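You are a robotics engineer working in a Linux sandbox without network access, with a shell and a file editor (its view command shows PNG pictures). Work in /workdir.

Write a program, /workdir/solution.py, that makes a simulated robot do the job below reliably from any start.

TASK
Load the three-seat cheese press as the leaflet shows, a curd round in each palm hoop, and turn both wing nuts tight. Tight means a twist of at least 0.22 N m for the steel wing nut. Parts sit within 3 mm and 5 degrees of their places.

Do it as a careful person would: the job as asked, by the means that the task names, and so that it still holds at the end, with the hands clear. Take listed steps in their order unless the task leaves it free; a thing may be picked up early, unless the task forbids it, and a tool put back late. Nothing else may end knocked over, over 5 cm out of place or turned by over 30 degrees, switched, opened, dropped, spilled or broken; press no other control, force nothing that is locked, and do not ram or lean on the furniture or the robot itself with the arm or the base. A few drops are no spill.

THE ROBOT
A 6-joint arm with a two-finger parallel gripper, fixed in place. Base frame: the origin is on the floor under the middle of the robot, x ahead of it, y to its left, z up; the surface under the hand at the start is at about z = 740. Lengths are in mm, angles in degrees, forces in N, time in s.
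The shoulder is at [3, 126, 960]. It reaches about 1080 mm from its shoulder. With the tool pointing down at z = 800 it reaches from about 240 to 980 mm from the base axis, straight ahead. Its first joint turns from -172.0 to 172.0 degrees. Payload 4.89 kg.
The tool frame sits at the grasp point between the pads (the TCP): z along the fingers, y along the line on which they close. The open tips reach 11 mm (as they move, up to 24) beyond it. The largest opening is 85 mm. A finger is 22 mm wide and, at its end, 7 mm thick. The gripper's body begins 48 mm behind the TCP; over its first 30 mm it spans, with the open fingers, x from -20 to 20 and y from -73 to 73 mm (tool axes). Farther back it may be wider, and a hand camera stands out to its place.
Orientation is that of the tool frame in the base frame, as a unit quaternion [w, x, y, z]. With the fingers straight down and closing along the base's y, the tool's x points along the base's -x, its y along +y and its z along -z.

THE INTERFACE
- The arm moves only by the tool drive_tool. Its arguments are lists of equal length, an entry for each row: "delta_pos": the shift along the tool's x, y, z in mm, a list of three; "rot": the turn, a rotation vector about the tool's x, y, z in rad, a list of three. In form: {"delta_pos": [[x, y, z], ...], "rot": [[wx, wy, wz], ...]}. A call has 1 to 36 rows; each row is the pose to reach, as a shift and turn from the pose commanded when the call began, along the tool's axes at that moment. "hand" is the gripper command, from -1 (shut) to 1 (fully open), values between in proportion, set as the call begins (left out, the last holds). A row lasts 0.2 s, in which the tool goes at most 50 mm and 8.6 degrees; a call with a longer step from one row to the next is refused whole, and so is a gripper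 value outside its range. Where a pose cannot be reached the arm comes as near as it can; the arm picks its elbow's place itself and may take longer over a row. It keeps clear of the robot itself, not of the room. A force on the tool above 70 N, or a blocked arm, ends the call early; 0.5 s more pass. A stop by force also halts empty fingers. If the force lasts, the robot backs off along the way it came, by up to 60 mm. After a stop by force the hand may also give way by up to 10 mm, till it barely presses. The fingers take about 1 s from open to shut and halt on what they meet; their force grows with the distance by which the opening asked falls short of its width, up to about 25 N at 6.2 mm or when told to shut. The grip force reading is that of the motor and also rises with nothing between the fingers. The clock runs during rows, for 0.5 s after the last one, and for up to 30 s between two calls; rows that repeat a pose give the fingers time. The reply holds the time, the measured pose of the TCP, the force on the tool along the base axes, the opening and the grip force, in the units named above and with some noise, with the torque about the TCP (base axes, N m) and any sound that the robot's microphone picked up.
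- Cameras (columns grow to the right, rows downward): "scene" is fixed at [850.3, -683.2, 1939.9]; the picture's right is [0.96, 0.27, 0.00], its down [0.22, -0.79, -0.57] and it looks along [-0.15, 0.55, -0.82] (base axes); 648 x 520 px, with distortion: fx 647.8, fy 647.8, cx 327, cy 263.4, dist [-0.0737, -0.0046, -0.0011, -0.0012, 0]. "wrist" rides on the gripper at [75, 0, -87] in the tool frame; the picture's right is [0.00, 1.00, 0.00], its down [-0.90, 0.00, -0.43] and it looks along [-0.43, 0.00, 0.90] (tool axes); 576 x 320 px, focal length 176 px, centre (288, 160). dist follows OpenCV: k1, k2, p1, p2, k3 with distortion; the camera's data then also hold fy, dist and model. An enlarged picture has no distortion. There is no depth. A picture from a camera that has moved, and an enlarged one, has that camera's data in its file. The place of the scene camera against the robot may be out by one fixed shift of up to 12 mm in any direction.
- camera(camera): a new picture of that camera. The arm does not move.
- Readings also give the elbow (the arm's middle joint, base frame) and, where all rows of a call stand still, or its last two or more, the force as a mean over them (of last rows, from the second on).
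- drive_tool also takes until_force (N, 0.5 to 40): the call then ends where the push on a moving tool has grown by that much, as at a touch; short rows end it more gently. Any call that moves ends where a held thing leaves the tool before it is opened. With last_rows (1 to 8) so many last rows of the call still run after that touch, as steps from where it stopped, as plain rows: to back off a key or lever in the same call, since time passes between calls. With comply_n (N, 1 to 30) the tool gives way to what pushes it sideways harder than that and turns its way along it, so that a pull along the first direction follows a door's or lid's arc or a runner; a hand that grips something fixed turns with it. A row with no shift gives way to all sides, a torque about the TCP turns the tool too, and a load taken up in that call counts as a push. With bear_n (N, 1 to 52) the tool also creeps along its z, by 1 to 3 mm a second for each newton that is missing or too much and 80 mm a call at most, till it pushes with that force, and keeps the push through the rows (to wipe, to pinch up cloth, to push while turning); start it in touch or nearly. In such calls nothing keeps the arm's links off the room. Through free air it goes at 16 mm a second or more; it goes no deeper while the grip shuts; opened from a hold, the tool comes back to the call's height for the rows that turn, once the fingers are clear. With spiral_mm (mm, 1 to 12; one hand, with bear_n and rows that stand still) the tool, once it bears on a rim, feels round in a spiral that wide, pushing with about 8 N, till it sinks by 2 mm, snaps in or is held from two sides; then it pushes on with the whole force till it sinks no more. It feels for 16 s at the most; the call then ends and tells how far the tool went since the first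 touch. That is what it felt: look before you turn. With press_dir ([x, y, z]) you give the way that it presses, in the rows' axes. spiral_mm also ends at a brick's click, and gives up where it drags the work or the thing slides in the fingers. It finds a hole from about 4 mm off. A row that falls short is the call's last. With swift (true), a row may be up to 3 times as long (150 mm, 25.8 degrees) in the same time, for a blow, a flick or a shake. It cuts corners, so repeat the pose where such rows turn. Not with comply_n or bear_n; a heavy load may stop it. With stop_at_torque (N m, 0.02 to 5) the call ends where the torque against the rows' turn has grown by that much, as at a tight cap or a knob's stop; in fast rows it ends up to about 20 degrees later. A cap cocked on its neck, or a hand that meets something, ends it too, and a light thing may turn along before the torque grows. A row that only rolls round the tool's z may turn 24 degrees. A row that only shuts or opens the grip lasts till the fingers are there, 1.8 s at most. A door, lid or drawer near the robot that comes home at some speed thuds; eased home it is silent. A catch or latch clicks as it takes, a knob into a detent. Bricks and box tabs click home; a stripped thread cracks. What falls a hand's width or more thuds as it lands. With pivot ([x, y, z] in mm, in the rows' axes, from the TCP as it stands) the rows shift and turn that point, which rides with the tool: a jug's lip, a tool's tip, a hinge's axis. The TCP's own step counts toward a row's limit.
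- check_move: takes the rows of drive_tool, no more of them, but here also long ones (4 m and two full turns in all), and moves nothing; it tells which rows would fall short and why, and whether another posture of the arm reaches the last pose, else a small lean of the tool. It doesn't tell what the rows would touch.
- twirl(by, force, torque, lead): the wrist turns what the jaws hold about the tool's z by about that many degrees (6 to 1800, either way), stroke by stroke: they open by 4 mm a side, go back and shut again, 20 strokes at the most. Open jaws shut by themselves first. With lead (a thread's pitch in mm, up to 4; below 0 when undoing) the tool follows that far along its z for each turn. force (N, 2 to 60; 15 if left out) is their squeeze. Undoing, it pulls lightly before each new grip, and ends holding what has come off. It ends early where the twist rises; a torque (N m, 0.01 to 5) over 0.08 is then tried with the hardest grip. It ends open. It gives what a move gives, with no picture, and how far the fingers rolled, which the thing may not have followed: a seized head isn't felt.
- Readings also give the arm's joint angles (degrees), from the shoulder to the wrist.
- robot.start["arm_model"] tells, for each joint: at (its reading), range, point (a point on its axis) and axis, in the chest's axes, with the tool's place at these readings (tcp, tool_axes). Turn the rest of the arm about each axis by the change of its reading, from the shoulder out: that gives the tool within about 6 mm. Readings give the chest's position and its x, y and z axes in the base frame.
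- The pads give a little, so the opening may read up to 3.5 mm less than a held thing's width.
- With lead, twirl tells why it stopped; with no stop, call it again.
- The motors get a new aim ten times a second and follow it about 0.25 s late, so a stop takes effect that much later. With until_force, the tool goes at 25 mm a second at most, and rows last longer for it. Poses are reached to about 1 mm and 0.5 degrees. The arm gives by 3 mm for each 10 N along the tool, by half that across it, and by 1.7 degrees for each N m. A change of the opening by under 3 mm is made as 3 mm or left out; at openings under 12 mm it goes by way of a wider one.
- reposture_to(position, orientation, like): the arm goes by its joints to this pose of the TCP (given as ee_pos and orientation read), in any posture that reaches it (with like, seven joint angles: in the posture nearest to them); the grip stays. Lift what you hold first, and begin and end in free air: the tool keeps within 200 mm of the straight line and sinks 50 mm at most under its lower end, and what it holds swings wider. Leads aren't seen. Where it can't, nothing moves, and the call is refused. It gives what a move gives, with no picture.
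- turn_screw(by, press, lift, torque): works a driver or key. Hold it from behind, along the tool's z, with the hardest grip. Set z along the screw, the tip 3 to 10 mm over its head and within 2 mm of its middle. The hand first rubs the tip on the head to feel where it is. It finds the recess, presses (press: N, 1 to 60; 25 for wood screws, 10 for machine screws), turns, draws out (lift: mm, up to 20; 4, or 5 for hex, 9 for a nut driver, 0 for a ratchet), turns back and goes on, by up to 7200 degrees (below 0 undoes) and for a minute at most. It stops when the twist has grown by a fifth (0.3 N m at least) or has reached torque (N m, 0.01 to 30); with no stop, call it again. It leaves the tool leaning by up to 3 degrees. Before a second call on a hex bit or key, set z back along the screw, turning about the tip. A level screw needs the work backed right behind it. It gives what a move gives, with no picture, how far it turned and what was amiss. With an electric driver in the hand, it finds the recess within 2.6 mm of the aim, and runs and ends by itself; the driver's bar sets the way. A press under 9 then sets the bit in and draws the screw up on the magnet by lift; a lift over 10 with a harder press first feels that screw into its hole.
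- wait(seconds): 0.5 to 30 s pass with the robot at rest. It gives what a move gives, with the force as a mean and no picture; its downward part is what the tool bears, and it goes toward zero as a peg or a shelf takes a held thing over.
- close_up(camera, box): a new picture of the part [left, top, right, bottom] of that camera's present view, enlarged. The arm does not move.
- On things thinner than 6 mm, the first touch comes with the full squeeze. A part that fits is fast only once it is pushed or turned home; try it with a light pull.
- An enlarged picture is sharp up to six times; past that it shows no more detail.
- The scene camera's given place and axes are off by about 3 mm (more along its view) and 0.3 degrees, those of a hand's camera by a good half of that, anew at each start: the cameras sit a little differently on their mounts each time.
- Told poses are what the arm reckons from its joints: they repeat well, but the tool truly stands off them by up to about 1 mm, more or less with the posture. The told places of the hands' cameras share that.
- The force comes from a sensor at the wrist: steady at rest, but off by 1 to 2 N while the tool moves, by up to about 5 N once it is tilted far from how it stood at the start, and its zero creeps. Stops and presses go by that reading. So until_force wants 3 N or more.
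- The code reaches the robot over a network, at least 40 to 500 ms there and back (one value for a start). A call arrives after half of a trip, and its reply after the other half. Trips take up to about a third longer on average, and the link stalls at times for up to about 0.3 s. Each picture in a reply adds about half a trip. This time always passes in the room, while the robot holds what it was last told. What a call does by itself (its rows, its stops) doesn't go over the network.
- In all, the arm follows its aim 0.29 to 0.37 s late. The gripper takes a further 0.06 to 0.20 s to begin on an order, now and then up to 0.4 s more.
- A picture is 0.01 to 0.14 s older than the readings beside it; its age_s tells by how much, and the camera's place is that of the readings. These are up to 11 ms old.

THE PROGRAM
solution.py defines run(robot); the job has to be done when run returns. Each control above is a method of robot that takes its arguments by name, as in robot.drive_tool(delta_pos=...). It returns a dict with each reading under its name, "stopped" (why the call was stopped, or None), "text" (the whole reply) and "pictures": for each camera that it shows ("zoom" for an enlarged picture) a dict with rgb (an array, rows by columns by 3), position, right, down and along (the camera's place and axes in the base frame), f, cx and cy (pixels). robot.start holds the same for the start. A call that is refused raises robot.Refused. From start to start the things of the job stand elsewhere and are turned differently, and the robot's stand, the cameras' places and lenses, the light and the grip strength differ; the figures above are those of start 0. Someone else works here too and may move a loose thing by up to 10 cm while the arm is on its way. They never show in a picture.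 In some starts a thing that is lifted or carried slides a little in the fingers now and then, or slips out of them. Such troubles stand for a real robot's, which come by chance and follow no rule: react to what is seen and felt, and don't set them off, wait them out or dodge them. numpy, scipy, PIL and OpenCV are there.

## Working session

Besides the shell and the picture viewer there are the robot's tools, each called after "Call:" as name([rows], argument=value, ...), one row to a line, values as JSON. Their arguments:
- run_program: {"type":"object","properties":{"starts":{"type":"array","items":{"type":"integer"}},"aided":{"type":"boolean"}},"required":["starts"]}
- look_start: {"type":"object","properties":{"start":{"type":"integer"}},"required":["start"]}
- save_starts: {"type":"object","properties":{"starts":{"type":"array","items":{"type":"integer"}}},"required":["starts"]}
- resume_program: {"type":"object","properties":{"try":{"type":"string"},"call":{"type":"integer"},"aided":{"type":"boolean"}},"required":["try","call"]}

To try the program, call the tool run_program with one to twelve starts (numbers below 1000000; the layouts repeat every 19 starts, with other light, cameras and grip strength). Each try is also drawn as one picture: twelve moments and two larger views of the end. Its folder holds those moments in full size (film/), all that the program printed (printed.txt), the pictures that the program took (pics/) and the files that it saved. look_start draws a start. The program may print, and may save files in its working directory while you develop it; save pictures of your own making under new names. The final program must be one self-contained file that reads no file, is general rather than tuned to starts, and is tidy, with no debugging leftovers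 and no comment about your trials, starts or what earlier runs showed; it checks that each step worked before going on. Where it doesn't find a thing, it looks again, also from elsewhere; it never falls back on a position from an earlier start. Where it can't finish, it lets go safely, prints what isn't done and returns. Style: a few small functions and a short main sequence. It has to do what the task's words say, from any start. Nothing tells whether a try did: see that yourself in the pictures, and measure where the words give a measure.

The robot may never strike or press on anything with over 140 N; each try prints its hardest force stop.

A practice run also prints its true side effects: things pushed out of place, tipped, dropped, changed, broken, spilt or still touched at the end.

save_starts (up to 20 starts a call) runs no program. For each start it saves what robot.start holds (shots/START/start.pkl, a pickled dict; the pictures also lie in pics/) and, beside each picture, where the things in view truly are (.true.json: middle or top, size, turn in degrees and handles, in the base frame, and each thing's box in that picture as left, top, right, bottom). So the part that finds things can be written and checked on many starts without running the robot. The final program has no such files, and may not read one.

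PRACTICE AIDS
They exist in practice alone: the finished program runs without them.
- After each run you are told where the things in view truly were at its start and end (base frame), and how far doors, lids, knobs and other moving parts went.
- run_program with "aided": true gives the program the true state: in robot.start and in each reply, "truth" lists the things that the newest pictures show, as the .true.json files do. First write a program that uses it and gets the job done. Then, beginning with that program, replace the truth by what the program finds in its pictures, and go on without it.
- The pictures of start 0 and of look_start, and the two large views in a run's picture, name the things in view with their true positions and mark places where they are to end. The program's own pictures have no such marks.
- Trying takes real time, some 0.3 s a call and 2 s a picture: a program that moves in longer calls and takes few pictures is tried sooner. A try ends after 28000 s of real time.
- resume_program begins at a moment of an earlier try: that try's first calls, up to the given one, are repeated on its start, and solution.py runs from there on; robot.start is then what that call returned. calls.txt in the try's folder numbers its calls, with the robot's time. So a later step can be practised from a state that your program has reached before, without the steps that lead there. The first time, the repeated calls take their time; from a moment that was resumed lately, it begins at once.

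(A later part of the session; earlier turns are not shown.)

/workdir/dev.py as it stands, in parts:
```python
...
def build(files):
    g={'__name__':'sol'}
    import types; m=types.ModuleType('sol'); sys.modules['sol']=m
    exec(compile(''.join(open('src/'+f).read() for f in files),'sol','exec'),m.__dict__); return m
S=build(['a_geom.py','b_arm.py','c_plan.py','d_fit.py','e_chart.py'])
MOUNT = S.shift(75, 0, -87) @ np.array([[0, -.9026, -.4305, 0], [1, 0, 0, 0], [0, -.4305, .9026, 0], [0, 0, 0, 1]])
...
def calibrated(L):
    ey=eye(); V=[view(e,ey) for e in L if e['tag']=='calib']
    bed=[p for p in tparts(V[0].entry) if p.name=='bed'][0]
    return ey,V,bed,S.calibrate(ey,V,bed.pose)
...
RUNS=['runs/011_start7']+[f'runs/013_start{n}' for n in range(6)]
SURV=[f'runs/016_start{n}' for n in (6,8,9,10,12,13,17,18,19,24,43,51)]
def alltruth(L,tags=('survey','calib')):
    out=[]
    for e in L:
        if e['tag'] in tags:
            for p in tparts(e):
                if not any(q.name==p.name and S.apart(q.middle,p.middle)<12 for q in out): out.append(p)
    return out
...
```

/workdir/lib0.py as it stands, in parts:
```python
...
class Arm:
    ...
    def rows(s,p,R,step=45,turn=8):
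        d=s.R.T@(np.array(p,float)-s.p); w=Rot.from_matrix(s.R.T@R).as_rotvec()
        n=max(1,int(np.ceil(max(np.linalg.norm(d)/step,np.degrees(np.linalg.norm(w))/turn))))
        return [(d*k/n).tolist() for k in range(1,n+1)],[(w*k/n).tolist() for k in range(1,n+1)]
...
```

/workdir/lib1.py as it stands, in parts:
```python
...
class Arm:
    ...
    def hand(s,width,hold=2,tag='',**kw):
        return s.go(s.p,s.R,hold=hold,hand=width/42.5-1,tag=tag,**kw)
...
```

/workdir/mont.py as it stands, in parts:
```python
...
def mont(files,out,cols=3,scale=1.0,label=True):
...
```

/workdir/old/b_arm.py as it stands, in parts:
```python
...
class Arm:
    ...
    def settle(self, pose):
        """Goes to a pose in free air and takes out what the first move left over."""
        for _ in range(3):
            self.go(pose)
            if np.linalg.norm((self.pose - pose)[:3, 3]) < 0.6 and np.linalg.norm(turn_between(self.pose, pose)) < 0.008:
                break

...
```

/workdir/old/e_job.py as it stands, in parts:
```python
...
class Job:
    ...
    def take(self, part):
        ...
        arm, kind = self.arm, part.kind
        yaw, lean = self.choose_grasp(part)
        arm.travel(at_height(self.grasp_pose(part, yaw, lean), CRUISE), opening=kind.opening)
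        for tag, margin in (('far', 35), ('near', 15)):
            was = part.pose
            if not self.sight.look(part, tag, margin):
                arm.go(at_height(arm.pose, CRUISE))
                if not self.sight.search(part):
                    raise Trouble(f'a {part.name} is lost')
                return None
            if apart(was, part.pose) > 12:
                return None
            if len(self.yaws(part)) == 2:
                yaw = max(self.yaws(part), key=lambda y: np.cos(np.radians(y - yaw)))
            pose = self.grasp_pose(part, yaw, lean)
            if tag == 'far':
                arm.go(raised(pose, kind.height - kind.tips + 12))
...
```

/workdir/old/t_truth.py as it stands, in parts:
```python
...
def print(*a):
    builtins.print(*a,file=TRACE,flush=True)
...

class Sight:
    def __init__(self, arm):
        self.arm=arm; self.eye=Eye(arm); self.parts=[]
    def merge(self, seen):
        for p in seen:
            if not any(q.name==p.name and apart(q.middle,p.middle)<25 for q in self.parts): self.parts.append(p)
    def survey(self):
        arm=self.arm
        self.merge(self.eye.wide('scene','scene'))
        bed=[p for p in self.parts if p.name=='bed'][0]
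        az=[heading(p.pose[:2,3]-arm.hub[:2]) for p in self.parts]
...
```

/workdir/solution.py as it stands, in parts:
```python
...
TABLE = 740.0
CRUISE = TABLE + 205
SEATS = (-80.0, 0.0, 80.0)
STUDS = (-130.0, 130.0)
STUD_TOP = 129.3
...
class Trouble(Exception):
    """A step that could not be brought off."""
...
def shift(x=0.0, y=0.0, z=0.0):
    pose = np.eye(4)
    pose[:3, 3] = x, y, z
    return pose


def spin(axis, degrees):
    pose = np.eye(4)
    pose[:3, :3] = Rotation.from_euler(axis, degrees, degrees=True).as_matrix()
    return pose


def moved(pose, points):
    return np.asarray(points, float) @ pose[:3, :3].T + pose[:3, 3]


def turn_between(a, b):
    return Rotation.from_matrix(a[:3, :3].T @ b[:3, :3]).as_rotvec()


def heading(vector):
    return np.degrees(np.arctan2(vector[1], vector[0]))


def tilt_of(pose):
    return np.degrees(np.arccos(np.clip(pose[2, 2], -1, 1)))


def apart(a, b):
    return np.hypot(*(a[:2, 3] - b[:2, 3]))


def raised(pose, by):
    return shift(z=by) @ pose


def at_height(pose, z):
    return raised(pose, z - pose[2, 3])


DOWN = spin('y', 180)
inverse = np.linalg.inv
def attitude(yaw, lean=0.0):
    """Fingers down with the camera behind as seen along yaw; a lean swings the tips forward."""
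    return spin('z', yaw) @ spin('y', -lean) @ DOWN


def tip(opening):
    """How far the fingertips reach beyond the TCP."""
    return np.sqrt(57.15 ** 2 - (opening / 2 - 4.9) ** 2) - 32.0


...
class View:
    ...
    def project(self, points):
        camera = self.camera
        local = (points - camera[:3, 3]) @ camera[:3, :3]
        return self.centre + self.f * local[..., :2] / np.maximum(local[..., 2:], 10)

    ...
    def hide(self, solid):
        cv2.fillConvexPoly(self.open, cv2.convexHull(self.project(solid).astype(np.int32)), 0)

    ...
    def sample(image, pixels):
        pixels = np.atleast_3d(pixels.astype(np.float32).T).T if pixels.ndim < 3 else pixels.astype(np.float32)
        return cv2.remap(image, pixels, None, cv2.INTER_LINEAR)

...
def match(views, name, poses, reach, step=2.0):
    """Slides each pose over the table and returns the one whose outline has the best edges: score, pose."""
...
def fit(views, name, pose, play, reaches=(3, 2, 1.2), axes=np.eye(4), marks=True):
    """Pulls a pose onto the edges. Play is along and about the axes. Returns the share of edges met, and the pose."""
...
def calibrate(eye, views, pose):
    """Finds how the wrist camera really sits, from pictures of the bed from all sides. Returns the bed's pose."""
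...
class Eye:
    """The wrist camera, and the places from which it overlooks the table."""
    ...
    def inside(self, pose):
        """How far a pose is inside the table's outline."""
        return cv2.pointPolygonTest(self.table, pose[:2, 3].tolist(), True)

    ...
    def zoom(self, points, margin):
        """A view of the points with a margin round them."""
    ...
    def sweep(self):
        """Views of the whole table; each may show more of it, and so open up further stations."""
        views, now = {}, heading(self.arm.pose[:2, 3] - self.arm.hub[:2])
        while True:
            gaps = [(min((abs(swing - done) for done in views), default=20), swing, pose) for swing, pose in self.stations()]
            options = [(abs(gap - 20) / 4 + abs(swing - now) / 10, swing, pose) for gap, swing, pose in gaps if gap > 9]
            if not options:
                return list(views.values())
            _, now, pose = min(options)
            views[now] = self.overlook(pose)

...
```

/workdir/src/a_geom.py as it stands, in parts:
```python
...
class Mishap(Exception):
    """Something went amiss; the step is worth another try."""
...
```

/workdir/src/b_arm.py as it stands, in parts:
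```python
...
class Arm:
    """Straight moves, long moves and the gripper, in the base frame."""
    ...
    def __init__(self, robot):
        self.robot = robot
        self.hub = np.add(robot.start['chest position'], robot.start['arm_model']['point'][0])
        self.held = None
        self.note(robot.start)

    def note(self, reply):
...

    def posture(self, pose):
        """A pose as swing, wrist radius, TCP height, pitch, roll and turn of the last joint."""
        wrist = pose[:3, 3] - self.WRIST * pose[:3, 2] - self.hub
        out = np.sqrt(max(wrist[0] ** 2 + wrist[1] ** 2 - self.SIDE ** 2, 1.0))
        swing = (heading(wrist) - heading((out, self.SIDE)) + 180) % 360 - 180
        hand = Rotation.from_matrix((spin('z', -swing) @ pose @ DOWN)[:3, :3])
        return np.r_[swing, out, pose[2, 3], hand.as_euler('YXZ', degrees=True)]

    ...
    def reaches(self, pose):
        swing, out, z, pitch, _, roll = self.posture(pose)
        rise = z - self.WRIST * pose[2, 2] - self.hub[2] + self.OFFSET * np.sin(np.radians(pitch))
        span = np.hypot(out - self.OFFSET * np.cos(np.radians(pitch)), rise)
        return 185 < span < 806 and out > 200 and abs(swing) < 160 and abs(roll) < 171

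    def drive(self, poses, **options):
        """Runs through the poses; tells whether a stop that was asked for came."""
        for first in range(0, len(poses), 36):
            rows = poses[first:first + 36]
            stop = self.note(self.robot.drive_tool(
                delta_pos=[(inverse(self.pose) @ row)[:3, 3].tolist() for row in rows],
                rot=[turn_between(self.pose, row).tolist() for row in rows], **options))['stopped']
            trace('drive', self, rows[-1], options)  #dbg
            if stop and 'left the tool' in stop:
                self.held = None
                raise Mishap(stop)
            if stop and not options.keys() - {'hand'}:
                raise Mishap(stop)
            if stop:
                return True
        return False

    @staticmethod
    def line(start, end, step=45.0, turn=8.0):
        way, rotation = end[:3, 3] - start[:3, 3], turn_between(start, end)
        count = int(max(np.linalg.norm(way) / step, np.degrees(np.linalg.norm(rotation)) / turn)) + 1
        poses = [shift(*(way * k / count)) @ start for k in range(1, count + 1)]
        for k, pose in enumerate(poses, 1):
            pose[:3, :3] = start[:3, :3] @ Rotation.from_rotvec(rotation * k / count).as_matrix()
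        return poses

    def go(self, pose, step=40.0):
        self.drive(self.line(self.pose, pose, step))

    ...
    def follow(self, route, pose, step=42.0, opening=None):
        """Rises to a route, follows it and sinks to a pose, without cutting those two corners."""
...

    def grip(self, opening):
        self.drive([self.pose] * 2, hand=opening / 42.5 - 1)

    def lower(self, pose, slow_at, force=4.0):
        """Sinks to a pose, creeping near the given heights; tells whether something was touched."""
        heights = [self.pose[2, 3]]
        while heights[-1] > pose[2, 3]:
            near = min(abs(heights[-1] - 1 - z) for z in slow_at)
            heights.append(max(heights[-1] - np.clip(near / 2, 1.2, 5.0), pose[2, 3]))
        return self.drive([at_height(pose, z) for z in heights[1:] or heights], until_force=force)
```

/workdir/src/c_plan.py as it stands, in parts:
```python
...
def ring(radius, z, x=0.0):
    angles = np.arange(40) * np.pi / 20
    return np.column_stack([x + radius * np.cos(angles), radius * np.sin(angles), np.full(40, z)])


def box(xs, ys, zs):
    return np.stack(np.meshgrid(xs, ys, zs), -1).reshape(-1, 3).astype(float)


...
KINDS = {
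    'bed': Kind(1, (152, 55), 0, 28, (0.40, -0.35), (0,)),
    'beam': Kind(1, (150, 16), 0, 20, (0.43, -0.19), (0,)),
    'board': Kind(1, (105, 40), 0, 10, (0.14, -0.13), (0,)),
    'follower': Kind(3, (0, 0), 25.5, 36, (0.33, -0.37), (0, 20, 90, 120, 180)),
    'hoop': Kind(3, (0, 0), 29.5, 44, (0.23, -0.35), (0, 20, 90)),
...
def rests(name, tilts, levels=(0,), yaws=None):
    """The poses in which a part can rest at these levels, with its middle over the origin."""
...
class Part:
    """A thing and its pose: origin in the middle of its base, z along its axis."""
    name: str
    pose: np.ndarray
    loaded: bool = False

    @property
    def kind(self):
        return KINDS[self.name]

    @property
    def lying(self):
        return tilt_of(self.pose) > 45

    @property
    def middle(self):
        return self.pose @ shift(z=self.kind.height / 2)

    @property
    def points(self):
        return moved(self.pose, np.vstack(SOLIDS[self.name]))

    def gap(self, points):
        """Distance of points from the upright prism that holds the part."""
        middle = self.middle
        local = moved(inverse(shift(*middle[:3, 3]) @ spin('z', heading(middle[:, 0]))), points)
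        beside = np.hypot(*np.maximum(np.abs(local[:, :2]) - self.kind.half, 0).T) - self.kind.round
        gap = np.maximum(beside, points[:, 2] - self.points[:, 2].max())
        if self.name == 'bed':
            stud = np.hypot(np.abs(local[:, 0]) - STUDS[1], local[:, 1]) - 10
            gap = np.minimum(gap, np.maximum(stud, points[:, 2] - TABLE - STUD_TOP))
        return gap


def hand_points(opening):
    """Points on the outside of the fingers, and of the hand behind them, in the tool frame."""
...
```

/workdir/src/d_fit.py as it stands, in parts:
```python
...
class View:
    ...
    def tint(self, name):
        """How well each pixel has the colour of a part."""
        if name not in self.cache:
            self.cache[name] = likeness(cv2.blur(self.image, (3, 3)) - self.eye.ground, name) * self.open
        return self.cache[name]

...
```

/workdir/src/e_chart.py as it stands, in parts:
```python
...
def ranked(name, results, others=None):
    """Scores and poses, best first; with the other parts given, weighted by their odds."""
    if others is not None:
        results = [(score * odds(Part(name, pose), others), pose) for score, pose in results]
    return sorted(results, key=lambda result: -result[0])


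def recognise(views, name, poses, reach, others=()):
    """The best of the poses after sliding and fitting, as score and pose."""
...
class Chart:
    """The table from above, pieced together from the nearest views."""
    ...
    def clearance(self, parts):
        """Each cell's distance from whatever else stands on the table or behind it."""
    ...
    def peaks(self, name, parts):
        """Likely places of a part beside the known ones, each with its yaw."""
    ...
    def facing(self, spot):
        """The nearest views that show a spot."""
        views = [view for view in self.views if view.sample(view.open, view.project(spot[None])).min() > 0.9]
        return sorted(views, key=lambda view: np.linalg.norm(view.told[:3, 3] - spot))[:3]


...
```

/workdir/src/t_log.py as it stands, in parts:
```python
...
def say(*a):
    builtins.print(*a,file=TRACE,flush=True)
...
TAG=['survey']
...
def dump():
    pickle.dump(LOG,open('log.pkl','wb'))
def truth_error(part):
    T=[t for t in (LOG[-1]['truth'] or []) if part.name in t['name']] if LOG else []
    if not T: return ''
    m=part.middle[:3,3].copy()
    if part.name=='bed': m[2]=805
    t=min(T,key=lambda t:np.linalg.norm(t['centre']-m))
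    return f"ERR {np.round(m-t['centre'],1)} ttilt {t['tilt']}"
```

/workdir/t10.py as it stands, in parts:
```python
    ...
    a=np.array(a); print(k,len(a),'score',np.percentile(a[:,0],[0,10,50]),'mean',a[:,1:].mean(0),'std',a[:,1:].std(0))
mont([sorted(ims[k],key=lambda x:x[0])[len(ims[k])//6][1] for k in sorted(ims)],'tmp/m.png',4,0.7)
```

```bash
cd /workdir; python - <<'EOF'
import re
def sub(path, old, new):
    s=open(path).read(); assert s.count(old)==1, (path, old, s.count(old)); open(path,'w').write(s.replace(old,new))

# arm: check arrival, roll
sub('src/b_arm.py', """            if stop and not options.keys() - {'hand'}:
                raise Mishap(stop)
            if stop:
                return True
        return False
""", """            if not options.keys() - {'hand'} and (stop or np.linalg.norm((self.pose - rows[-1])[:3, 3]) > 8):
                raise Mishap(stop or 'the arm fell short')
            if stop:
                return True
        return False
""")
sub('src/b_arm.py', """    def grip(self, opening):""", """    def roll(self, by, step=22.0, **options):
        \"\"\"Turns the hand about its own axis, clockwise from above; tells whether a stop came.\"\"\"
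        angles = np.linspace(0, by, int(abs(by) / step) + 2)[1:]
        return self.drive([self.pose @ spin('z', angle) for angle in angles], **options)

    def rise(self):
        self.go(at_height(self.pose, max(CRUISE, self.pose[2, 3])))

    def grip(self, opening):""")
sub('src/c_plan.py', """        beside = np.hypot(*np.maximum(np.abs(local[:, :2]) - self.kind.half, 0).T) - self.kind.round
        gap = np.maximum(beside, points[:, 2] - self.points[:, 2].max())
        if self.name == 'bed':
            stud = np.hypot(np.abs(local[:, 0]) - STUDS[1], local[:, 1]) - 10
            gap = np.minimum(gap, np.maximum(stud, points[:, 2] - TABLE - STUD_TOP))
""", """        beside = np.linalg.norm(np.maximum(np.abs(local[..., :2]) - self.kind.half, 0), axis=-1) - self.kind.round
        gap = np.maximum(beside, points[..., 2] - self.points[:, 2].max())
        if self.name == 'bed':
            stud = np.hypot(np.abs(local[..., 0]) - STUDS[1], local[..., 1]) - 10
            gap = np.minimum(gap, np.maximum(stud, points[..., 2] - TABLE - STUD_TOP))
""")
s=open('src/f_sight.py').read()
open('src/f_eye.py','w').write(s[:s.index('\n\nclass Sight:')]+'\n')
EOF
cat > src/f_sight.py <<'EOF'

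class Bench:
    """Finds the parts, keeps track of them, and moves the hand between them."""

    def __init__(self, arm):
        self.arm, self.eye, self.parts, self.doubts = arm, Eye(arm), [], []

    def named(self, name):
        return [part for part in self.parts if part.name == name]

    def beside(self, part):
        return [other for other in self.parts if other is not part]

    @property
    def bed(self):
        return self.named('bed')[0]

    def survey(self):
        """Finds the parts and the tall things round them; with parts missing, looks again from other places."""
        views = []
        for spacing in (20, 13, 9):
            views += self.eye.sweep(spacing)
            if not self.named('bed') and self.find(Chart(views), 'bed', 1):
                self.eye.align(self.bed)
            self.chart = Chart(views)
            for name, kind in KINDS.items():
                if self.named('bed') and len(self.named(name)) < kind.count:
                    self.find(self.chart, name, kind.count - len(self.named(name)), usual=spacing == 20)
            missing = [name for name, kind in KINDS.items() if len(self.named(name)) < kind.count and name != 'board']
            if not missing:
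                self.clearance = self.chart.clearance(self.parts)
                return
        raise Trouble('not to be found: ' + ', '.join(missing))

    def find(self, chart, name, count, usual=True, least=0.33):
        """Adds up to so many further parts of a kind; tells whether there was one."""
        tilts = KINDS[name].tilts[:1 if usual else None]
        tries = [(spot, rests(name, tilts, yaws=yaw + np.arange(-3, 4, 1.5) if KINDS[name].half[1] else None), 14)
                 for spot, yaw in chart.peaks(name, self.parts)]
        supports = [part for part in self.parts if part.kind.half[1] and not KINDS[name].half[1]]
        for support in self.named('board') * (name == 'curd') if usual else supports:
            tiles = box(*(np.arange(-200, 201, 50),) * 2, (0,)) + support.middle[:3, 3]
            poses = rests(name, tilts, (support.points[:, 2].max() - TABLE,)) + rests(name, (20,))
            tries += [(spot, poses, 25) for spot in tiles[support.gap(tiles) < 35] if chart.facing(spot)]
        coarse = []
        for spot, poses, reach in tries:
            results = match(chart.facing(spot), name, [shift(*spot[:2]) @ pose for pose in poses], reach)
            coarse += [(score, pose, spot) for score, pose in ranked(name, results, self.parts)[:1]]
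        fine = [recognise(chart.facing(spot), name, [pose], 2, self.parts)
                for _, pose, spot in sorted(coarse, key=lambda result: -result[0])[:count + 4]]
        fine = [(score * 0.75 ** sum(Part(name, pose).overlaps(doubt) for doubt in self.doubts), pose) for score, pose in fine]
        known = len(self.parts)
        for score, pose in ranked(name, fine):
            part = Part(name, pose)
            if score > least and len(self.parts) < known + count and not any(map(part.overlaps, self.named(name))):
                say('  found', name, round(score, 2), np.round(pose[:3, 3], 1), round(tilt_of(pose)))  #dbg
                self.parts.append(part)
        return len(self.parts) > known

    def search(self, part):
        """Looks for a part that is not where it was: round that place first, then all over the table."""
        say('  search', part.name, np.round(part.pose[:3, 3]))  #dbg
        views = []
        for turn in (-45, 45):
            self.hover(part.middle, self.arm.bearing(part.pose) + turn, TABLE + 270, 85)
            TAG[0] = 'search ' + part.name  #dbg
            views.append(self.eye.zoom(part.points, 150))
        self.parts.remove(part)
        if not (self.find(Chart(views), part.name, 1, False, 0.45) or
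                any(self.find(Chart(self.eye.sweep(spacing)), part.name, 1, False) for spacing in (18, 11))):
            raise Trouble(f'a {part.name} is lost')
        self.doubts.append(part)

    def look(self, part, reach):
        """Refines a loose part's pose from where the hand is; tells whether it is there."""
        TAG[0] = 'far ' + part.name  #dbg
        view, middle, others = self.eye.zoom(part.points, reach + 10), part.middle, self.beside(part)
        levels = [0] + [other.points[:, 2].max() - TABLE for other in others
                        if other.kind.half[1] and other.gap(at_height(middle, TABLE)[:3, 3]) < reach]
        yaws = heading(middle[:, 0]) + np.arange(-6, 7, 2) if part.kind.half[1] else None
        poses = [shift(*middle[:2, 3]) @ pose for pose in rests(part.name, part.kind.tilts, levels, yaws)]
        score, pose = recognise([view], part.name, poses + [part.pose], reach, others)
        say('  look', part.name, round(score, 2), np.round(pose[:3, 3], 1), 'tilt', round(tilt_of(pose)), 'moved', round(apart(pose, part.pose), 1), truth_error(Part(part.name, pose)))  #dbg
        there = score > 0.4 and not any(Part(part.name, pose).overlaps(other) for other in others if other.name == part.name)
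        if there:
            part.pose = pose
        return there

    def look_at_bed(self, reach=4):
        """Refines the bed's pose, and moves what is loaded along with it; tells whether it is there."""
        bed, loaded = self.bed, [part for part in self.parts if part.loaded]
        TAG[0] = 'over bed'  #dbg
        view = self.eye.zoom(bed.points, reach + 10)
        for part in loaded + ([Part(self.arm.held[0].name, self.arm.pose @ self.arm.held[1])] if self.arm.held else []):
            view.hide(part.points)
        score, pose = match([view], 'bed', [fit([view], 'bed', bed.pose, (3, 3, 0, 0, 0, 1))], 0)[0]
        if score < 0.4:
            score, pose = recognise([view], 'bed', [bed.pose @ spin('z', turn) for turn in np.arange(-reach, reach + 1, 4) / 4], reach)
        say('  bed', round(score, 2), np.round((inverse(bed.pose) @ pose)[:2, 3], 1), round(heading((inverse(bed.pose) @ pose)[:, 0]), 2), truth_error(Part('bed', pose)))  #dbg
        if score > 0.35:
            change = pose @ inverse(bed.pose)
            for part in loaded + [bed]:
                part.pose = change @ part.pose
        return score > 0.35

    def check_bed(self):
        """Makes sure of the bed's pose, if need be from higher up; tells whether it has stayed in its place."""
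        was = self.bed.pose
        if self.look_at_bed():
            return apart(was, self.bed.pose) < 10
        for turn in (0, 90):
            self.arm.rise()
            self.hover(was, heading(was[:, 0]) + 90 + turn, TABLE + 280)
            if self.look_at_bed(112):
                return False
        raise Trouble('the bed is not to be seen')

    def look_in_hand(self):
        """Corrects the held part's place in the fingers, where they leave enough of it in view."""
        part, hold = self.arm.held
        if part.kind.half[0]:
            return
        TAG[0] = 'held ' + part.name  #dbg
        view = self.eye.zoom(Part(part.name, self.arm.pose @ hold).points, 10)
        poses = [fit([view], part.name, self.arm.pose @ shift(z=slid) @ hold, (2, 0.5, 3, 0.5, 1.5, 0), axes=self.arm.pose) for slid in (0, 5)]
        score, pose = max(match([view], part.name, poses, 0, 1.2), key=lambda result: result[0])
        slid = (inverse(self.arm.pose) @ Part(part.name, pose).middle - Part(part.name, hold).middle)[:3, 3]
        say('  held', part.name, round(score, 2), np.round(slid, 1), round(tilt_of(pose), 1), truth_error(Part(part.name, pose)))  #dbg
        if score < 0.3:
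            raise Mishap(f'the {part.name} is not in the fingers as it was')
        self.arm.held = part, shift(slid[0], 0, slid[2]) @ hold

    def seated(self, name, pose):
        """The pose of a part that is seen to sit at its place, or None."""
        TAG[0] = 'done ' + name  #dbg
        view = self.eye.zoom(Part(name, pose).points, 12)
        if name == 'curd':
            share = view.sample(view.tint(name), view.project(moved(pose, np.vstack([ring(6, 30), ring(14, 30)])))).mean()
            say('  seated curd', round(share, 2), truth_error(Part(name, pose)))  #dbg
            return pose if share > 0.5 else None
        score, seen = match([view], name, [fit([view], name, pose, (2, 2, 0, 0, 0, 10 if name == 'nut' else 0))], 0, 1.2)[0]
        free = fit([view], name, seen, (2, 2, 3, 3, 3, 3))
        say('  seated', name, round(score, 2), np.round((seen - pose)[:2, 3], 1), round(heading((inverse(pose) @ seen)[:, 0]), 1), 'free', np.round((free - pose)[:3, 3], 1), round(tilt_of(free), 1), truth_error(Part(name, seen)))  #dbg
        return seen if score > 0.4 and apart(seen, pose) < 3 and tilt_of(free) < 6 else None

    def tall_gap(self, points):
        """Distance of points from the walls and the tall things."""
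        cells = np.int32(np.clip((points[..., :2] - self.chart.low) / Chart.CELL, 0, np.array(self.clearance.shape) - 1))
        return self.clearance[cells[..., 0], cells[..., 1]]

    def room(self, poses, opening, target=None, hold=None):
        """For each pose, the least distance from the hand, and the target if held, to anything else."""
        fingers, body = hand_points(opening)
        load = [] if hold is None else [Part(target.name, hold).shell]
        points = np.array([moved(pose, np.vstack([body, fingers, *load])) for pose in poses])
        gaps = [part.gap(points[:, :len(body)] if part is target else points) for part in self.parts]
        return np.min([gap.min(1) for gap in gaps + [self.tall_gap(points), points[:, :len(body), 2] - TABLE + 5]], 0)

    def travel(self, pose, opening=None, height=CRUISE):
        """Goes to a pose by the route with the most room; a load is carried no higher than it has to be."""
        arm, (part, hold) = self.arm, self.arm.held or (None, None)
        heights = [height]
        if part:
            hang = max(end[2, 3] - Part(part.name, end @ hold).points[:, 2].min() for end in (arm.pose, pose))
            heights = [TABLE + hang + over for over in (30, 58, 100, 155)]
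        options = []
        for level, height in enumerate(heights):
            for detour, reach in enumerate((900, 680, 560, 450)):
                route = arm.route(pose, height, reach)
                lack = np.maximum(14 - self.room(route[::2], max(arm.opening, opening or 0), part, hold), 0)
                options.append((np.square(lack).sum() + 1e4 * (not all(map(arm.reaches, route[::4]))) + 8 * level + detour, route, level, reach))
        cost, route, level, reach = min(options, key=lambda option: option[0])
        say('  travel cost', round(cost), 'level', level, 'reach', reach)  #dbg
        arm.follow(route, pose, 34 if part else 42, opening)

    def hover(self, pose, yaw, height=CRUISE, opening=None):
        """Brings the hand over a pose, drawn back as far as its reach and the tall things demand."""
        outward = self.arm.bearing(pose)
        options = [shift(*pose[:2, 3], height) @ spin('z', outward) @ shift(-back) @ attitude(turn)
                   for back in (0, 40, -40, 80, 120, 160) for turn in (yaw - outward, 0)]
        merits = np.minimum(self.room(options, opening or self.arm.opening), 15) + 1e3 * np.array([*map(self.arm.reaches, options)])
        self.travel(options[np.argmax(merits)], opening, height)
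EOF
cat >> src/f_eye.py <<'EOF'
    def align(self, bed):
        """Takes the camera's mounting error, and the bed's pose, from views all round the bed."""
        views = []
        for turn in (-150, -60, 30, 120):
            pose = at_height(shift(*bed.pose[:2, 3]), CRUISE) @ attitude(self.arm.bearing(bed.pose) + turn) @ shift(-20)
            self.arm.follow(self.arm.route(pose, CRUISE if views else self.arm.pose[2, 3], 900 if views else 600), pose)
            TAG[0] = 'calib'  #dbg
            views.append(self.zoom(bed.points, 15))
        bed.pose = calibrate(self, views, bed.pose)

EOF
python - <<'EOF'
def sub(path, old, new):
    s=open(path).read(); assert s.count(old)==1, (path, old, s.count(old)); open(path,'w').write(s.replace(old,new))
sub('/workdir/src/b_arm.py', """    def posture(self, pose):""", """    def bearing(self, pose):
        return heading(pose[:2, 3] - self.hub[:2])

    def posture(self, pose):""")
sub('/workdir/src/f_eye.py', "heading(self.arm.pose[:2, 3] - self.arm.hub[:2])", "self.arm.bearing(self.arm.pose)")
sub('/workdir/src/c_plan.py', """    def gap(self, points):""", """    @property
    def shell(self):
        \"\"\"Points that leave no wide gaps round the part's lower edge.\"\"\"
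        x, y = self.kind.half
        return moved(self.pose, box(np.linspace(-x, x, 21), (-y, y), (0,))) if y else self.points[::3]

    def overlaps(self, other):
        return self.name == other.name and np.linalg.norm((self.middle - other.middle)[:3, 3]) < 20

    def gap(self, points):""")
EOF
tail -25 src/f_eye.py | head -16
cat > src/g_job.py <<'EOF'

# ---------------------------------------------------------------- handling

# width in the fingers; heights of the tips and of their lowest corner; width and place along the axis when lying
Grip = namedtuple('Grip', 'width tips floor across spot')
GRIPS = {
    'hoop': Grip(59, 22, 2, 59, 32),
    'curd': Grip(50, 18, 13, 50, 25),
    'follower': Grip(26, 18, 16, 51, 17),
    'beam': Grip(32, 4, 2, 20, 10),
    'collar': Grip(26, 2.5, 1.5, 26, 17),
    'nut': Grip(4.5, 15, 15, 46, 19.5),
}
# the part and its pose, as it is to be held; the tool's pose; the angle between their axes
Grasp = namedtuple('Grasp', 'part base pose width slant')


def grasps(part):
    """The ways to take a part."""
    grip, tilt = GRIPS[part.name], tilt_of(part.pose)
    bases = [part.pose if tilt > 5 else shift(*part.pose[:3, 3]) @ spin('z', heading(part.pose[:, 0]))]
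    if part.lying and part.name in ('hoop', 'curd', 'collar'):
        bases.append(part.pose @ shift(z=part.kind.height) @ spin('x', 180))
    for base in bases:
        frame, (width, tips, floor) = base, grip[:3]
        if part.lying:
            spot = moved(base, (0, 0, grip.spot))
            frame = shift(*spot[:2], max(spot[2] - 13, part.points[:, 2].min() + 1.5)) @ spin('z', heading(base[:, 2]))
            width, tips, floor = grip.across, 0, 0
        elif not part.kind.half[0]:
            frame = base @ spin('z', heading(base[2]))
        for yaw in (0, 180) if part.kind.half[0] or 5 < tilt < 175 else range(0, 360, 15):
            for lean in (0, 10, -10, 20, -20, 32, -32, 45, -45):
                edge = 11 * lean / 45
                lift = max(tips, floor + (11 - abs(edge)) * abs(np.sin(np.radians(lean))))
                pose = frame @ shift(z=lift) @ attitude(yaw, lean) @ shift(-edge, 0, -tip(width))
                yield Grasp(part, base, pose, width, tilt_of(inverse(base) @ pose @ DOWN))


class Hand:
    """Picks parts up, stands them upright and puts them down."""

    def __init__(self, bench):
        self.bench, self.arm, self.strength, self.tried = bench, bench.arm, 30.0, []

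    def choose(self, parts):
        """The grasp with the most room and the least slant, and the opening to come with."""
        arm, options = self.arm, []
        for part in parts:
            ways = [way for way in grasps(part) if arm.reaches(way.pose) and arm.reaches(at_height(way.pose, CRUISE))]
            costs = [(5 + way.slant / 20 + max(way.slant - 45, 0) / 4) * (way.slant > 3) + abs(arm.posture(way.pose)[5]) / 120 +
                     np.linalg.norm(turn_between(arm.pose, way.pose)) / 4 + apart(way.pose, arm.pose) / 300 +
                     sum(3 for pose in self.tried if np.abs((pose - way.pose)[:3] * (20, 20, 20, 1)).max() < 5) for way in ways]
            for play in (16, 8) if ways else ():
                rooms = self.bench.room([way.pose for way in ways], ways[0].width + play, part)
                options += [(min(room, play / 2 + 2) + 3 * min(room, 0) - cost, room, way, way.width + play)
                            for room, cost, way in zip(rooms, costs, ways)]
        if not options:
            raise Trouble(f'a {parts[0].name} is out of reach')
        merit, room, way, opening = max(options, key=lambda option: option[0])
        say('  grasp', way.part.name, np.round(way.pose[:3, 3]), 'merit', round(merit, 1), 'room', round(room), 'slant', round(way.slant), 'roll', round(arm.posture(way.pose)[5]), 'opening', opening)  #dbg
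        return way, opening

    def sight(self, name):
        """Goes over a loose part and looks at it, searching for it if it has gone. Returns the part."""
        for _ in range(6):
            way, opening = self.choose([part for part in self.bench.named(name) if not part.loaded])
            was = way.part.middle
            self.bench.hover(was, heading(way.pose[:, 1]) - 90, opening=opening)
            if not self.bench.look(way.part, 24):
                self.bench.search(way.part)
            elif apart(was, way.part.middle) < 15:
                return way.part
        raise Trouble(f'a {name} is not to be found')

    def take(self, way, opening):
        """Comes down round a part, feeling for anything in the way, and grips it."""
        arm, part = self.arm, way.part
        top = part.points[:, 2].max() - moved(way.pose, hand_points(opening)[0])[:, 2].min() + way.pose[2, 3]
        self.bench.travel(at_height(way.pose, max(top + 14, way.pose[2, 3] + 45)), opening, max(arm.pose[2, 3], top + 14))
        self.tried.append(way.pose)
        if arm.lower(way.pose, [top, way.pose[2, 3]]) and arm.pose[2, 3] > way.pose[2, 3] + 2:
            raise Mishap(f'the fingers met something beside a {part.name}')
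        if part.name == 'curd':
            arm.grip(54)
            arm.grip(48.7 - 45 / self.strength)
        else:
            arm.grip(0)
            self.strength = arm.reply['grip_force']
        if abs(arm.opening - way.width) > 4 or arm.reply['grip_force'] < 0.7:
            raise Mishap(f'the fingers missed a {part.name}')
        hold = inverse(arm.pose) @ way.base
        hold[1, 3] = 0
        arm.held = part, hold if way.slant > 3 else shift(*hold[:3, 3]) @ DOWN

    def fetch(self, name):
        """Ends with a part of this kind square in the fingers."""
        for _ in range(4):
            way, opening = self.choose([self.sight(name)])
            self.take(way, opening)
            if way.slant <= 3:
                return
            self.set_aside()
        raise Mishap(f'a {name} does not stand upright')

    def release(self):
        self.arm.held = None
        self.arm.grip(min(self.arm.opening + 16, 85))

    def set_aside(self):
        """Puts the held part down in the open, as upright as a lean of the hand can make it."""
        arm, bench, (part, hold) = self.arm, self.bench, self.arm.held
        lean = np.clip(np.degrees(np.arctan2(-hold[0, 2], -hold[2, 2])), -45, 45)
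        held, fingers = Part(part.name, attitude(0, lean) @ hold), moved(attitude(0, lean), hand_points(arm.opening)[0])
        rest = shift(*-held.middle[:2, 3], -min(held.points[:, 2].min(), fingers[:, 2].min() - 1)) @ attitude(0, lean)
        spots = box(*(np.arange(-360, 361, 30),) * 2, (0,)) + at_height(arm.pose @ hold, TABLE)[:3, 3]
        clear = np.min([other.gap(spots) for other in bench.beside(part)] +
                       [bench.tall_gap(spots) - 60, [bench.eye.inside(shift(*spot)) - 25 for spot in spots]], 0)
        merits = np.minimum(clear, 65) - np.linalg.norm(spots - arm.pose[:3, 3], axis=1) / 15
        options = []
        for k in [k for k in np.argsort(-merits) if arm.reaches(shift(*spots[k]) @ attitude(0) @ shift(z=-200))][:25]:
            poses = [shift(*spots[k]) @ spin('z', yaw) @ rest for yaw in range(0, 360, 30)]
            options += [(merits[k] + 5 * min(room, 15) - np.linalg.norm(turn_between(arm.pose, pose)) * 4, pose)
                        for pose, room in zip(poses, bench.room(poses, arm.opening + 16, part, hold)) if arm.reaches(pose)]
        if not options:
            raise Trouble(f'there is no free place for a {part.name}')
        merit, pose = max(options, key=lambda option: option[0])
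        say('  aside', np.round((pose @ hold)[:3, 3]), 'tilt', round(tilt_of(pose @ hold)), 'merit', round(merit))  #dbg
        bench.travel(raised(pose, 20))
        arm.lower(raised(pose, -4), [pose[2, 3]])
        part.pose = arm.pose @ hold
        if not part.lying:
            part.pose = shift(*part.middle[:2, 3], TABLE) @ spin('z', heading(part.pose[:, 0]))
        self.release()
        arm.rise()

    def recover(self):
        """Ends with the hand empty and raised."""
        for _ in range(3):
            try:
                if self.arm.held:
                    self.set_aside()
                else:
                    self.release()
                    self.arm.rise()
                return
            except Mishap as mishap:
                say('  again', mishap)  #dbg
        raise Trouble('the hand does not come free')


# ---------------------------------------------------------------- the job

# place along the bed; heights of a part's base where it enters, where it is let go, and where it ends
Slot = namedtuple('Slot', 'name along rim release rest')
SLOTS = ([Slot('hoop', seat, 28, 21, 21) for seat in SEATS] + [Slot('curd', seat, 65, 49, 21) for seat in SEATS] +
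         [Slot('follower', seat, 65, 51, 51) for seat in SEATS] + [Slot('beam', 0, STUD_TOP, 87, 87)] +
         [Slot('collar', stud, STUD_TOP, 107, 107) for stud in STUDS] + [Slot('nut', stud, STUD_TOP, 126.4, 125.5) for stud in STUDS])
PITCH, WOUND, SNUG, TIGHT = 1.25, 170.0, 0.12, 0.33


class Press:
    """Loads the press and tightens it."""

    def __init__(self, bench):
        self.bench, self.arm, self.hand = bench, bench.arm, Hand(bench)

    def goal(self, slot, turn):
        return self.bench.bed.pose @ shift(slot.along, 0, slot.release) @ spin('z', turn) @ inverse(self.arm.held[1])

    def approach(self, slot):
        """Carries the held part to the side of the bed, and looks at both. Returns the turn it is to have there."""
        arm, bench, (part, hold) = self.arm, self.bench, self.arm.held
        for _ in range(3):
            options = []
            for turn in range(0, 360, 10 if slot.name == 'nut' else 180):
                goal = self.goal(slot, turn)
                for side in (-1, 1):
                    gate = shift(*bench.bed.pose[:2, 1] * side * 100, max(slot.rim + 12, 58) - slot.release) @ goal
                    room = min(bench.room([goal], arm.opening + 16, part)[0], bench.room([gate], arm.opening, part, hold)[0], 12)
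                    roll = arm.posture(goal)[5] - (WOUND - 20 if slot.name == 'nut' else arm.posture(arm.pose)[5])
                    if arm.reaches(goal) and arm.reaches(gate):
                        options.append((5 * room - abs(roll) / 10 - apart(gate, arm.pose) / 10, turn, gate))
            if not options:
                raise Trouble('the bed is out of reach')
            _, turn, gate = max(options, key=lambda option: option[0])
            bench.travel(gate)
            if bench.check_bed():
                bench.look_in_hand()
                return turn
        raise Mishap('the bed does not stay in its place')

    def insert(self, slot, turn):
        """Lowers the held part into its place, feeling for the way in if it stops short."""
        arm, limit = self.arm, max((slot.rim - slot.release) / 3, 2.3)
        for _ in range(3):
            goal = self.goal(slot, turn)
            over = raised(goal, max(slot.rim + 12, 58) - slot.release)
            arm.drive(arm.line(arm.pose, over, 25) + [over])
            arm.lower(raised(goal, -3 * (slot.name != 'curd')), [goal[2, 3], goal[2, 3] + slot.rim - slot.release])
            if arm.pose[2, 3] - goal[2, 3] > limit and slot.name != 'curd':
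                arm.drive([arm.pose] * 3, bear_n=6, spiral_mm=4)
            say('  placed', slot.name, 'high', round(arm.pose[2, 3] - goal[2, 3], 1))  #dbg
            if arm.pose[2, 3] - goal[2, 3] < limit + 5 * (slot.name == 'nut'):
                return
            arm.go(raised(over, 15))
            self.bench.look_at_bed()
            self.bench.look_in_hand()
        raise Mishap(f'a {slot.name} does not go into its place')

    def confirm(self, slot, part):
        """Tells whether the part is seen to sit in its place, and if so counts it as loaded."""
        self.bench.check_bed()
        pose = self.bench.bed.pose @ shift(slot.along, 0, slot.rest)
        if slot.name == 'nut':
            pose = pose @ spin('z', heading((inverse(pose) @ part.pose)[:, 0]))
        if self.bench.seated(slot.name, pose) is not None:
            part.pose, part.loaded = pose, True
        return part.loaded

    def load(self, slot):
        """Fills a slot, starting afresh after a mishap. Returns the part."""
        arm = self.arm
        for _ in range(8):
            try:
                self.hand.fetch(slot.name)
                self.insert(slot, self.approach(slot))
                if slot.name == 'nut':
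                    arm.roll(arm.posture(arm.pose)[5] + WOUND, 15, bear_n=3, stop_at_torque=SNUG)
                part, hold = arm.held
                part.pose = arm.pose @ hold
                self.hand.release()
                arm.rise()
                if self.confirm(slot, part):
                    return part
            except Mishap as mishap:
                print('Trying again:', mishap)
                say('  MISHAP', mishap)  #dbg
                self.hand.recover()
        raise Trouble(f'a {slot.name} is not in its place')

    def seize(self, nut, lead):
        """Takes a nut on its stud by the wings, with the wrist wound back for a long stroke."""
        arm, bench = self.arm, self.bench

        def grasp():
            pose = nut.pose @ shift(z=GRIPS['nut'].tips + tip(4.5)) @ DOWN
            roll = arm.posture(pose)[5]
            return pose @ spin('z', roll - min(WOUND + lead - (WOUND + lead - roll) % 180, WOUND))

        arm.roll(arm.posture(arm.pose)[5] - arm.posture(grasp())[5])
        bench.travel(raised(grasp(), 28), 26, max(arm.pose[2, 3], grasp()[2, 3] + 28))
        seen = bench.seated('nut', nut.pose)
        if seen is None:
            raise Mishap('a nut is not on its stud')
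        nut.pose = seen
        pose = grasp()
        if arm.lower(pose, [pose[2, 3] + 10, pose[2, 3]]) and arm.pose[2, 3] > pose[2, 3] + 2:
            raise Mishap('the fingers met the top of a nut')
        arm.grip(0)
        if not 2 < arm.opening < 8:
            raise Mishap('the fingers missed the wings of a nut')

    def stroke(self, nut, torque):
        """Turns a nut as far as the wrist goes, or till it takes the torque. Returns the angle if it did, else None."""
        arm = self.arm
        self.seize(nut, 22 if torque < TIGHT else 0)
        start = arm.posture(arm.pose)[5]
        if torque < TIGHT:
            stopped = arm.roll(start + WOUND, 10, bear_n=3, stop_at_torque=torque)
        else:
            stopped = arm.roll(70, 2, stop_at_torque=torque)
        turned = start - arm.posture(arm.pose)[5]
        nut.pose = shift(*nut.pose[:2, 3], nut.pose[2, 3] - PITCH * turned / 360) @ spin('z', heading(arm.pose[:, 0]))
        say('  stroke', torque, 'turned', round(turned), 'stopped', stopped, 'height', round(nut.pose[2, 3] - TABLE, 1))  #dbg
        self.hand.release()
        arm.go(raised(arm.pose, 28))
        return turned if stopped else None

    def tighten(self, nuts):
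        """Runs the nuts down and tightens them by turns, so that the beam stays level."""
        for nut in nuts:
            while nut.pose[2, 3] > TABLE + 121.2 and self.stroke(nut, SNUG) is None:
                pass
        for torque in (SNUG, TIGHT):
            for _ in range(8):
                turns = [self.stroke(nut, torque) for nut in nuts]
                if None not in turns and (torque < TIGHT or max(turns) < 20):
                    break
            else:
                raise Trouble('the nuts do not come tight')


def run(robot):
    np.set_printoptions(suppress=True)  #dbg
    bench = Bench(Arm(robot))
    press = Press(bench)
    try:
        bench.survey()
        parts = [press.load(slot) for slot in SLOTS]
        press.tighten(parts[-2:])
        bench.arm.rise()
        print('The press is loaded and tight.')
    except (Trouble, Mishap) as trouble:
        print('Not done:', trouble)
        press.hand.recover()
    finally:  #dbg
        dump()  #dbg
EOF
cat > build.py <<'EOF'
import sys,re
files=['a_geom','b_arm','c_plan','d_fit','e_chart','f_eye','f_sight','g_job']
src=''.join(open(f'/workdir/src/{f}.py').read() for f in files)
if 'final' in sys.argv:
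    src=''.join(l for l in src.splitlines(True) if not l.rstrip().endswith('#dbg'))
else:
    src+=open('/workdir/src/t_log.py').read()
    for a in sys.argv[1:]:
        if a.endswith('.py'): src+=open(a).read()
open('/workdir/solution.py','w').write(src)
compile(src,'solution.py','exec'); print(len(src.splitlines()),'lines')
EOF
python build.py
```

```text
        while True:
            gaps = [(min((abs(swing - done) for done in views), default=spacing), swing, pose) for swing, pose in self.stations()]
            options = [(abs(gap - spacing) / 4 + abs(swing - now) / 10, swing, pose) for gap, swing, pose in gaps if gap > spacing / 2]
            if not options:
                break
            _, now, pose = min(options)
            self.arm.follow(self.arm.route(pose, pose[2, 3], 700), pose, opening=85)
            TAG[0] = 'survey'  #dbg
            picture = self.picture([140, 0, 500, 185])
            self.table = cv2.convexHull(np.vstack([self.table[:, 0], table_points(picture)]))
            views[now] = View(picture, self)
        if not views:
            raise Trouble('the table is not to be seen')
        return list(views.values())

    def align(self, bed):
1232 lines
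```

```bash
cd /workdir; python - <<'EOF'
def sub(path, old, new):
    s=open(path).read(); assert s.count(old)==1, (path, old, s.count(old)); open(path,'w').write(s.replace(old,new))
sub('src/b_arm.py', """                self.held = None
                raise Mishap(stop)
""", """                self.let_go()
                raise Mishap(stop)
""")
sub('src/b_arm.py', """    def drive(self, poses, **options):""", """    def let_go(self):
        \"\"\"Notes that the held part has left the fingers here.\"\"\"
        if self.held:
            part, hold = self.held
            part.pose, self.held = self.pose @ hold, None

    def drive(self, poses, **options):""")
sub('src/g_job.py', """        self.arm.held = None
        self.arm.grip(min""", """        self.arm.let_go()
        self.arm.grip(min""")
sub('src/g_job.py', """        part.pose = arm.pose @ hold
        if not part.lying:
            part.pose = shift(*part.middle[:2, 3], TABLE) @ spin('z', heading(part.pose[:, 0]))
        self.release()
        arm.rise()
""", """        self.release()
        arm.rise()
""")
sub('src/g_job.py', """                part, hold = arm.held
                part.pose = arm.pose @ hold
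                self.hand.release()
                arm.rise()
                if self.confirm(slot, part):
                    return part
            except Mishap as mishap:
                print('Trying again:', mishap)
                say('  MISHAP', mishap)  #dbg
                self.hand.recover()
""", """                self.hand.release()
                arm.rise()
            except Mishap as mishap:
                print('Trying again:', mishap)
                say('  MISHAP', mishap)  #dbg
                self.hand.recover()
            for part in self.bench.named(slot.name):
                if not part.loaded and self.confirm(slot, part):
                    return part
            self.bench.settle()
""")
sub('src/g_job.py', """        self.bench.check_bed()
        pose = self.bench.bed.pose @ shift(slot.along, 0, slot.rest)
""", """        if apart(part.pose, self.bench.bed.pose @ shift(slot.along)) > 30:
            return False
        self.bench.check_bed()
        pose = self.bench.bed.pose @ shift(slot.along, 0, slot.rest)
""")
sub('src/g_job.py', """            self.bench.settle()
""", "")
EOF
cat > t11.py <<'EOF'
from dev import *
S=build(['a_geom.py','b_arm.py','c_plan.py','d_fit.py','e_chart.py','f_eye.py','f_sight.py','g_job.py'])
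import dev; dev.S=S
S.say=lambda *a:None
for r in (SURV+RUNS)[int(sys.argv[1])::2]:
    L=load(r); ey,V,bed,pose=calibrated(L); ey.ground=None; ey.arm.hub=np.array([60,0,960.]); ey.table=L[-1].get('table')
    if ey.table is None: continue
    T=alltruth(L); t=time.time()
    b=S.Bench.__new__(S.Bench); b.eye=ey; b.parts=[]; b.doubts=[]
    b.chart=S.Chart([view(e,ey) for e in L if e['tag']=='survey'])
    for name,kind in S.KINDS.items(): b.find(b.chart,name,kind.count)
    b.clearance=b.chart.clearance(b.parts)
    errs=[min(np.linalg.norm((p.middle-q.middle)[:3,3]) for q in T if q.name==p.name) for p in b.parts]
    studs=S.moved(b.bed.pose,[(-130,0,0),(130,0,0)])
    print(r[-7:],len(b.parts),'maxerr',round(max(errs),1),b.parts[np.argmax(errs)].name,'studs',b.tall_gap(studs),'parts',np.sort([b.tall_gap(p.middle[:3,3]) for p in b.parts])[:3],round(time.time()-t))
EOF
(python t11.py 0 > tmp/o0.txt 2>&1 &) ; python t11.py 1; sleep 5; cat tmp/o0.txt
```

```text
_start8 16 maxerr 2.2 collar studs [246. 225.] parts [48.   63.   98.34] 9
start10 16 maxerr 3.8 curd studs [ 52.77 210.  ] parts [ 69.59  90.59 108.54] 9
start13 16 maxerr 10.0 curd studs [474.   211.18] parts [ 59.95  95.95 103.09] 8
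start18 16 maxerr 2.8 hoop studs [360.   277.13] parts [ 57.    57.   108.45] 8
start24 16 maxerr 2.2 curd studs [ 51.56 237.  ] parts [ 94.73 111.46 137.27] 9
start51 16 maxerr 1.2 curd studs [474.59 212.36] parts [ 61.18  96.59 101.86] 9
_start6 16 maxerr 2.4 collar studs [ 96. 225.] parts [48.   81.   82.09] 9
_start9 16 maxerr 2.1 curd studs [476.86 231.9 ] parts [ 63.    71.91 109.65] 8
start12 16 maxerr 2.2 hoop studs [338.97 316.16] parts [ 86.33 130.2  138.54] 9
start17 16 maxerr 1.9 hoop studs [274.77 217.18] parts [ 97.18 128.22 128.86] 9
start19 16 maxerr 2.8 hoop studs [455.99 208.77] parts [42.54 67.2  91.13] 10
start43 16 maxerr 2.1 curd studs [495. 234.] parts [ 93.54 110.88 131.86] 8
```

```bash
cd /workdir; cat > t12.py <<'EOF'
from dev import *
S=build(['a_geom.py','b_arm.py','c_plan.py','d_fit.py','e_chart.py','f_eye.py','f_sight.py','g_job.py'])
import dev; dev.S=S
S.say=lambda *a:None
ims=[]
for r in sys.argv[1:]:
    L=load('runs/'+r); ey,V,bed,pose=calibrated(L); ey.ground=None; ey.arm.hub=np.array([60,0,960.]); ey.table=L[-1].get('table')
    b=S.Bench.__new__(S.Bench); b.eye=ey; b.parts=[]; b.doubts=[]
    c=b.chart=S.Chart([view(e,ey) for e in L if e['tag']=='survey'])
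    for name,kind in S.KINDS.items(): b.find(b.chart,name,kind.count)
    b.clearance=b.chart.clearance(b.parts)
    M=c.colours+ey.ground; im=np.clip(np.exp(np.dstack([M[...,1]+M[...,2],M[...,2],M[...,0]+M[...,2]]))-10,0,255).astype(np.uint8)
    im[b.clearance==0,2]=255; im[~c.seen]=0
    for p in b.parts: 
        q=(p.middle[:2,3]-c.low)/3; cv2.circle(im,(int(q[1]),int(q[0])),2,(0,255,0),-1)
    x,y,w,h=cv2.boundingRect(np.uint8(c.seen))
    ims.append(im[y:y+h,x:x+w][::-1,::-1].copy())
mont(ims,'tmp/m.png',3,1.0)
EOF
python t12.py 016_start10 016_start24 016_start6
```

```text
(no output)
```

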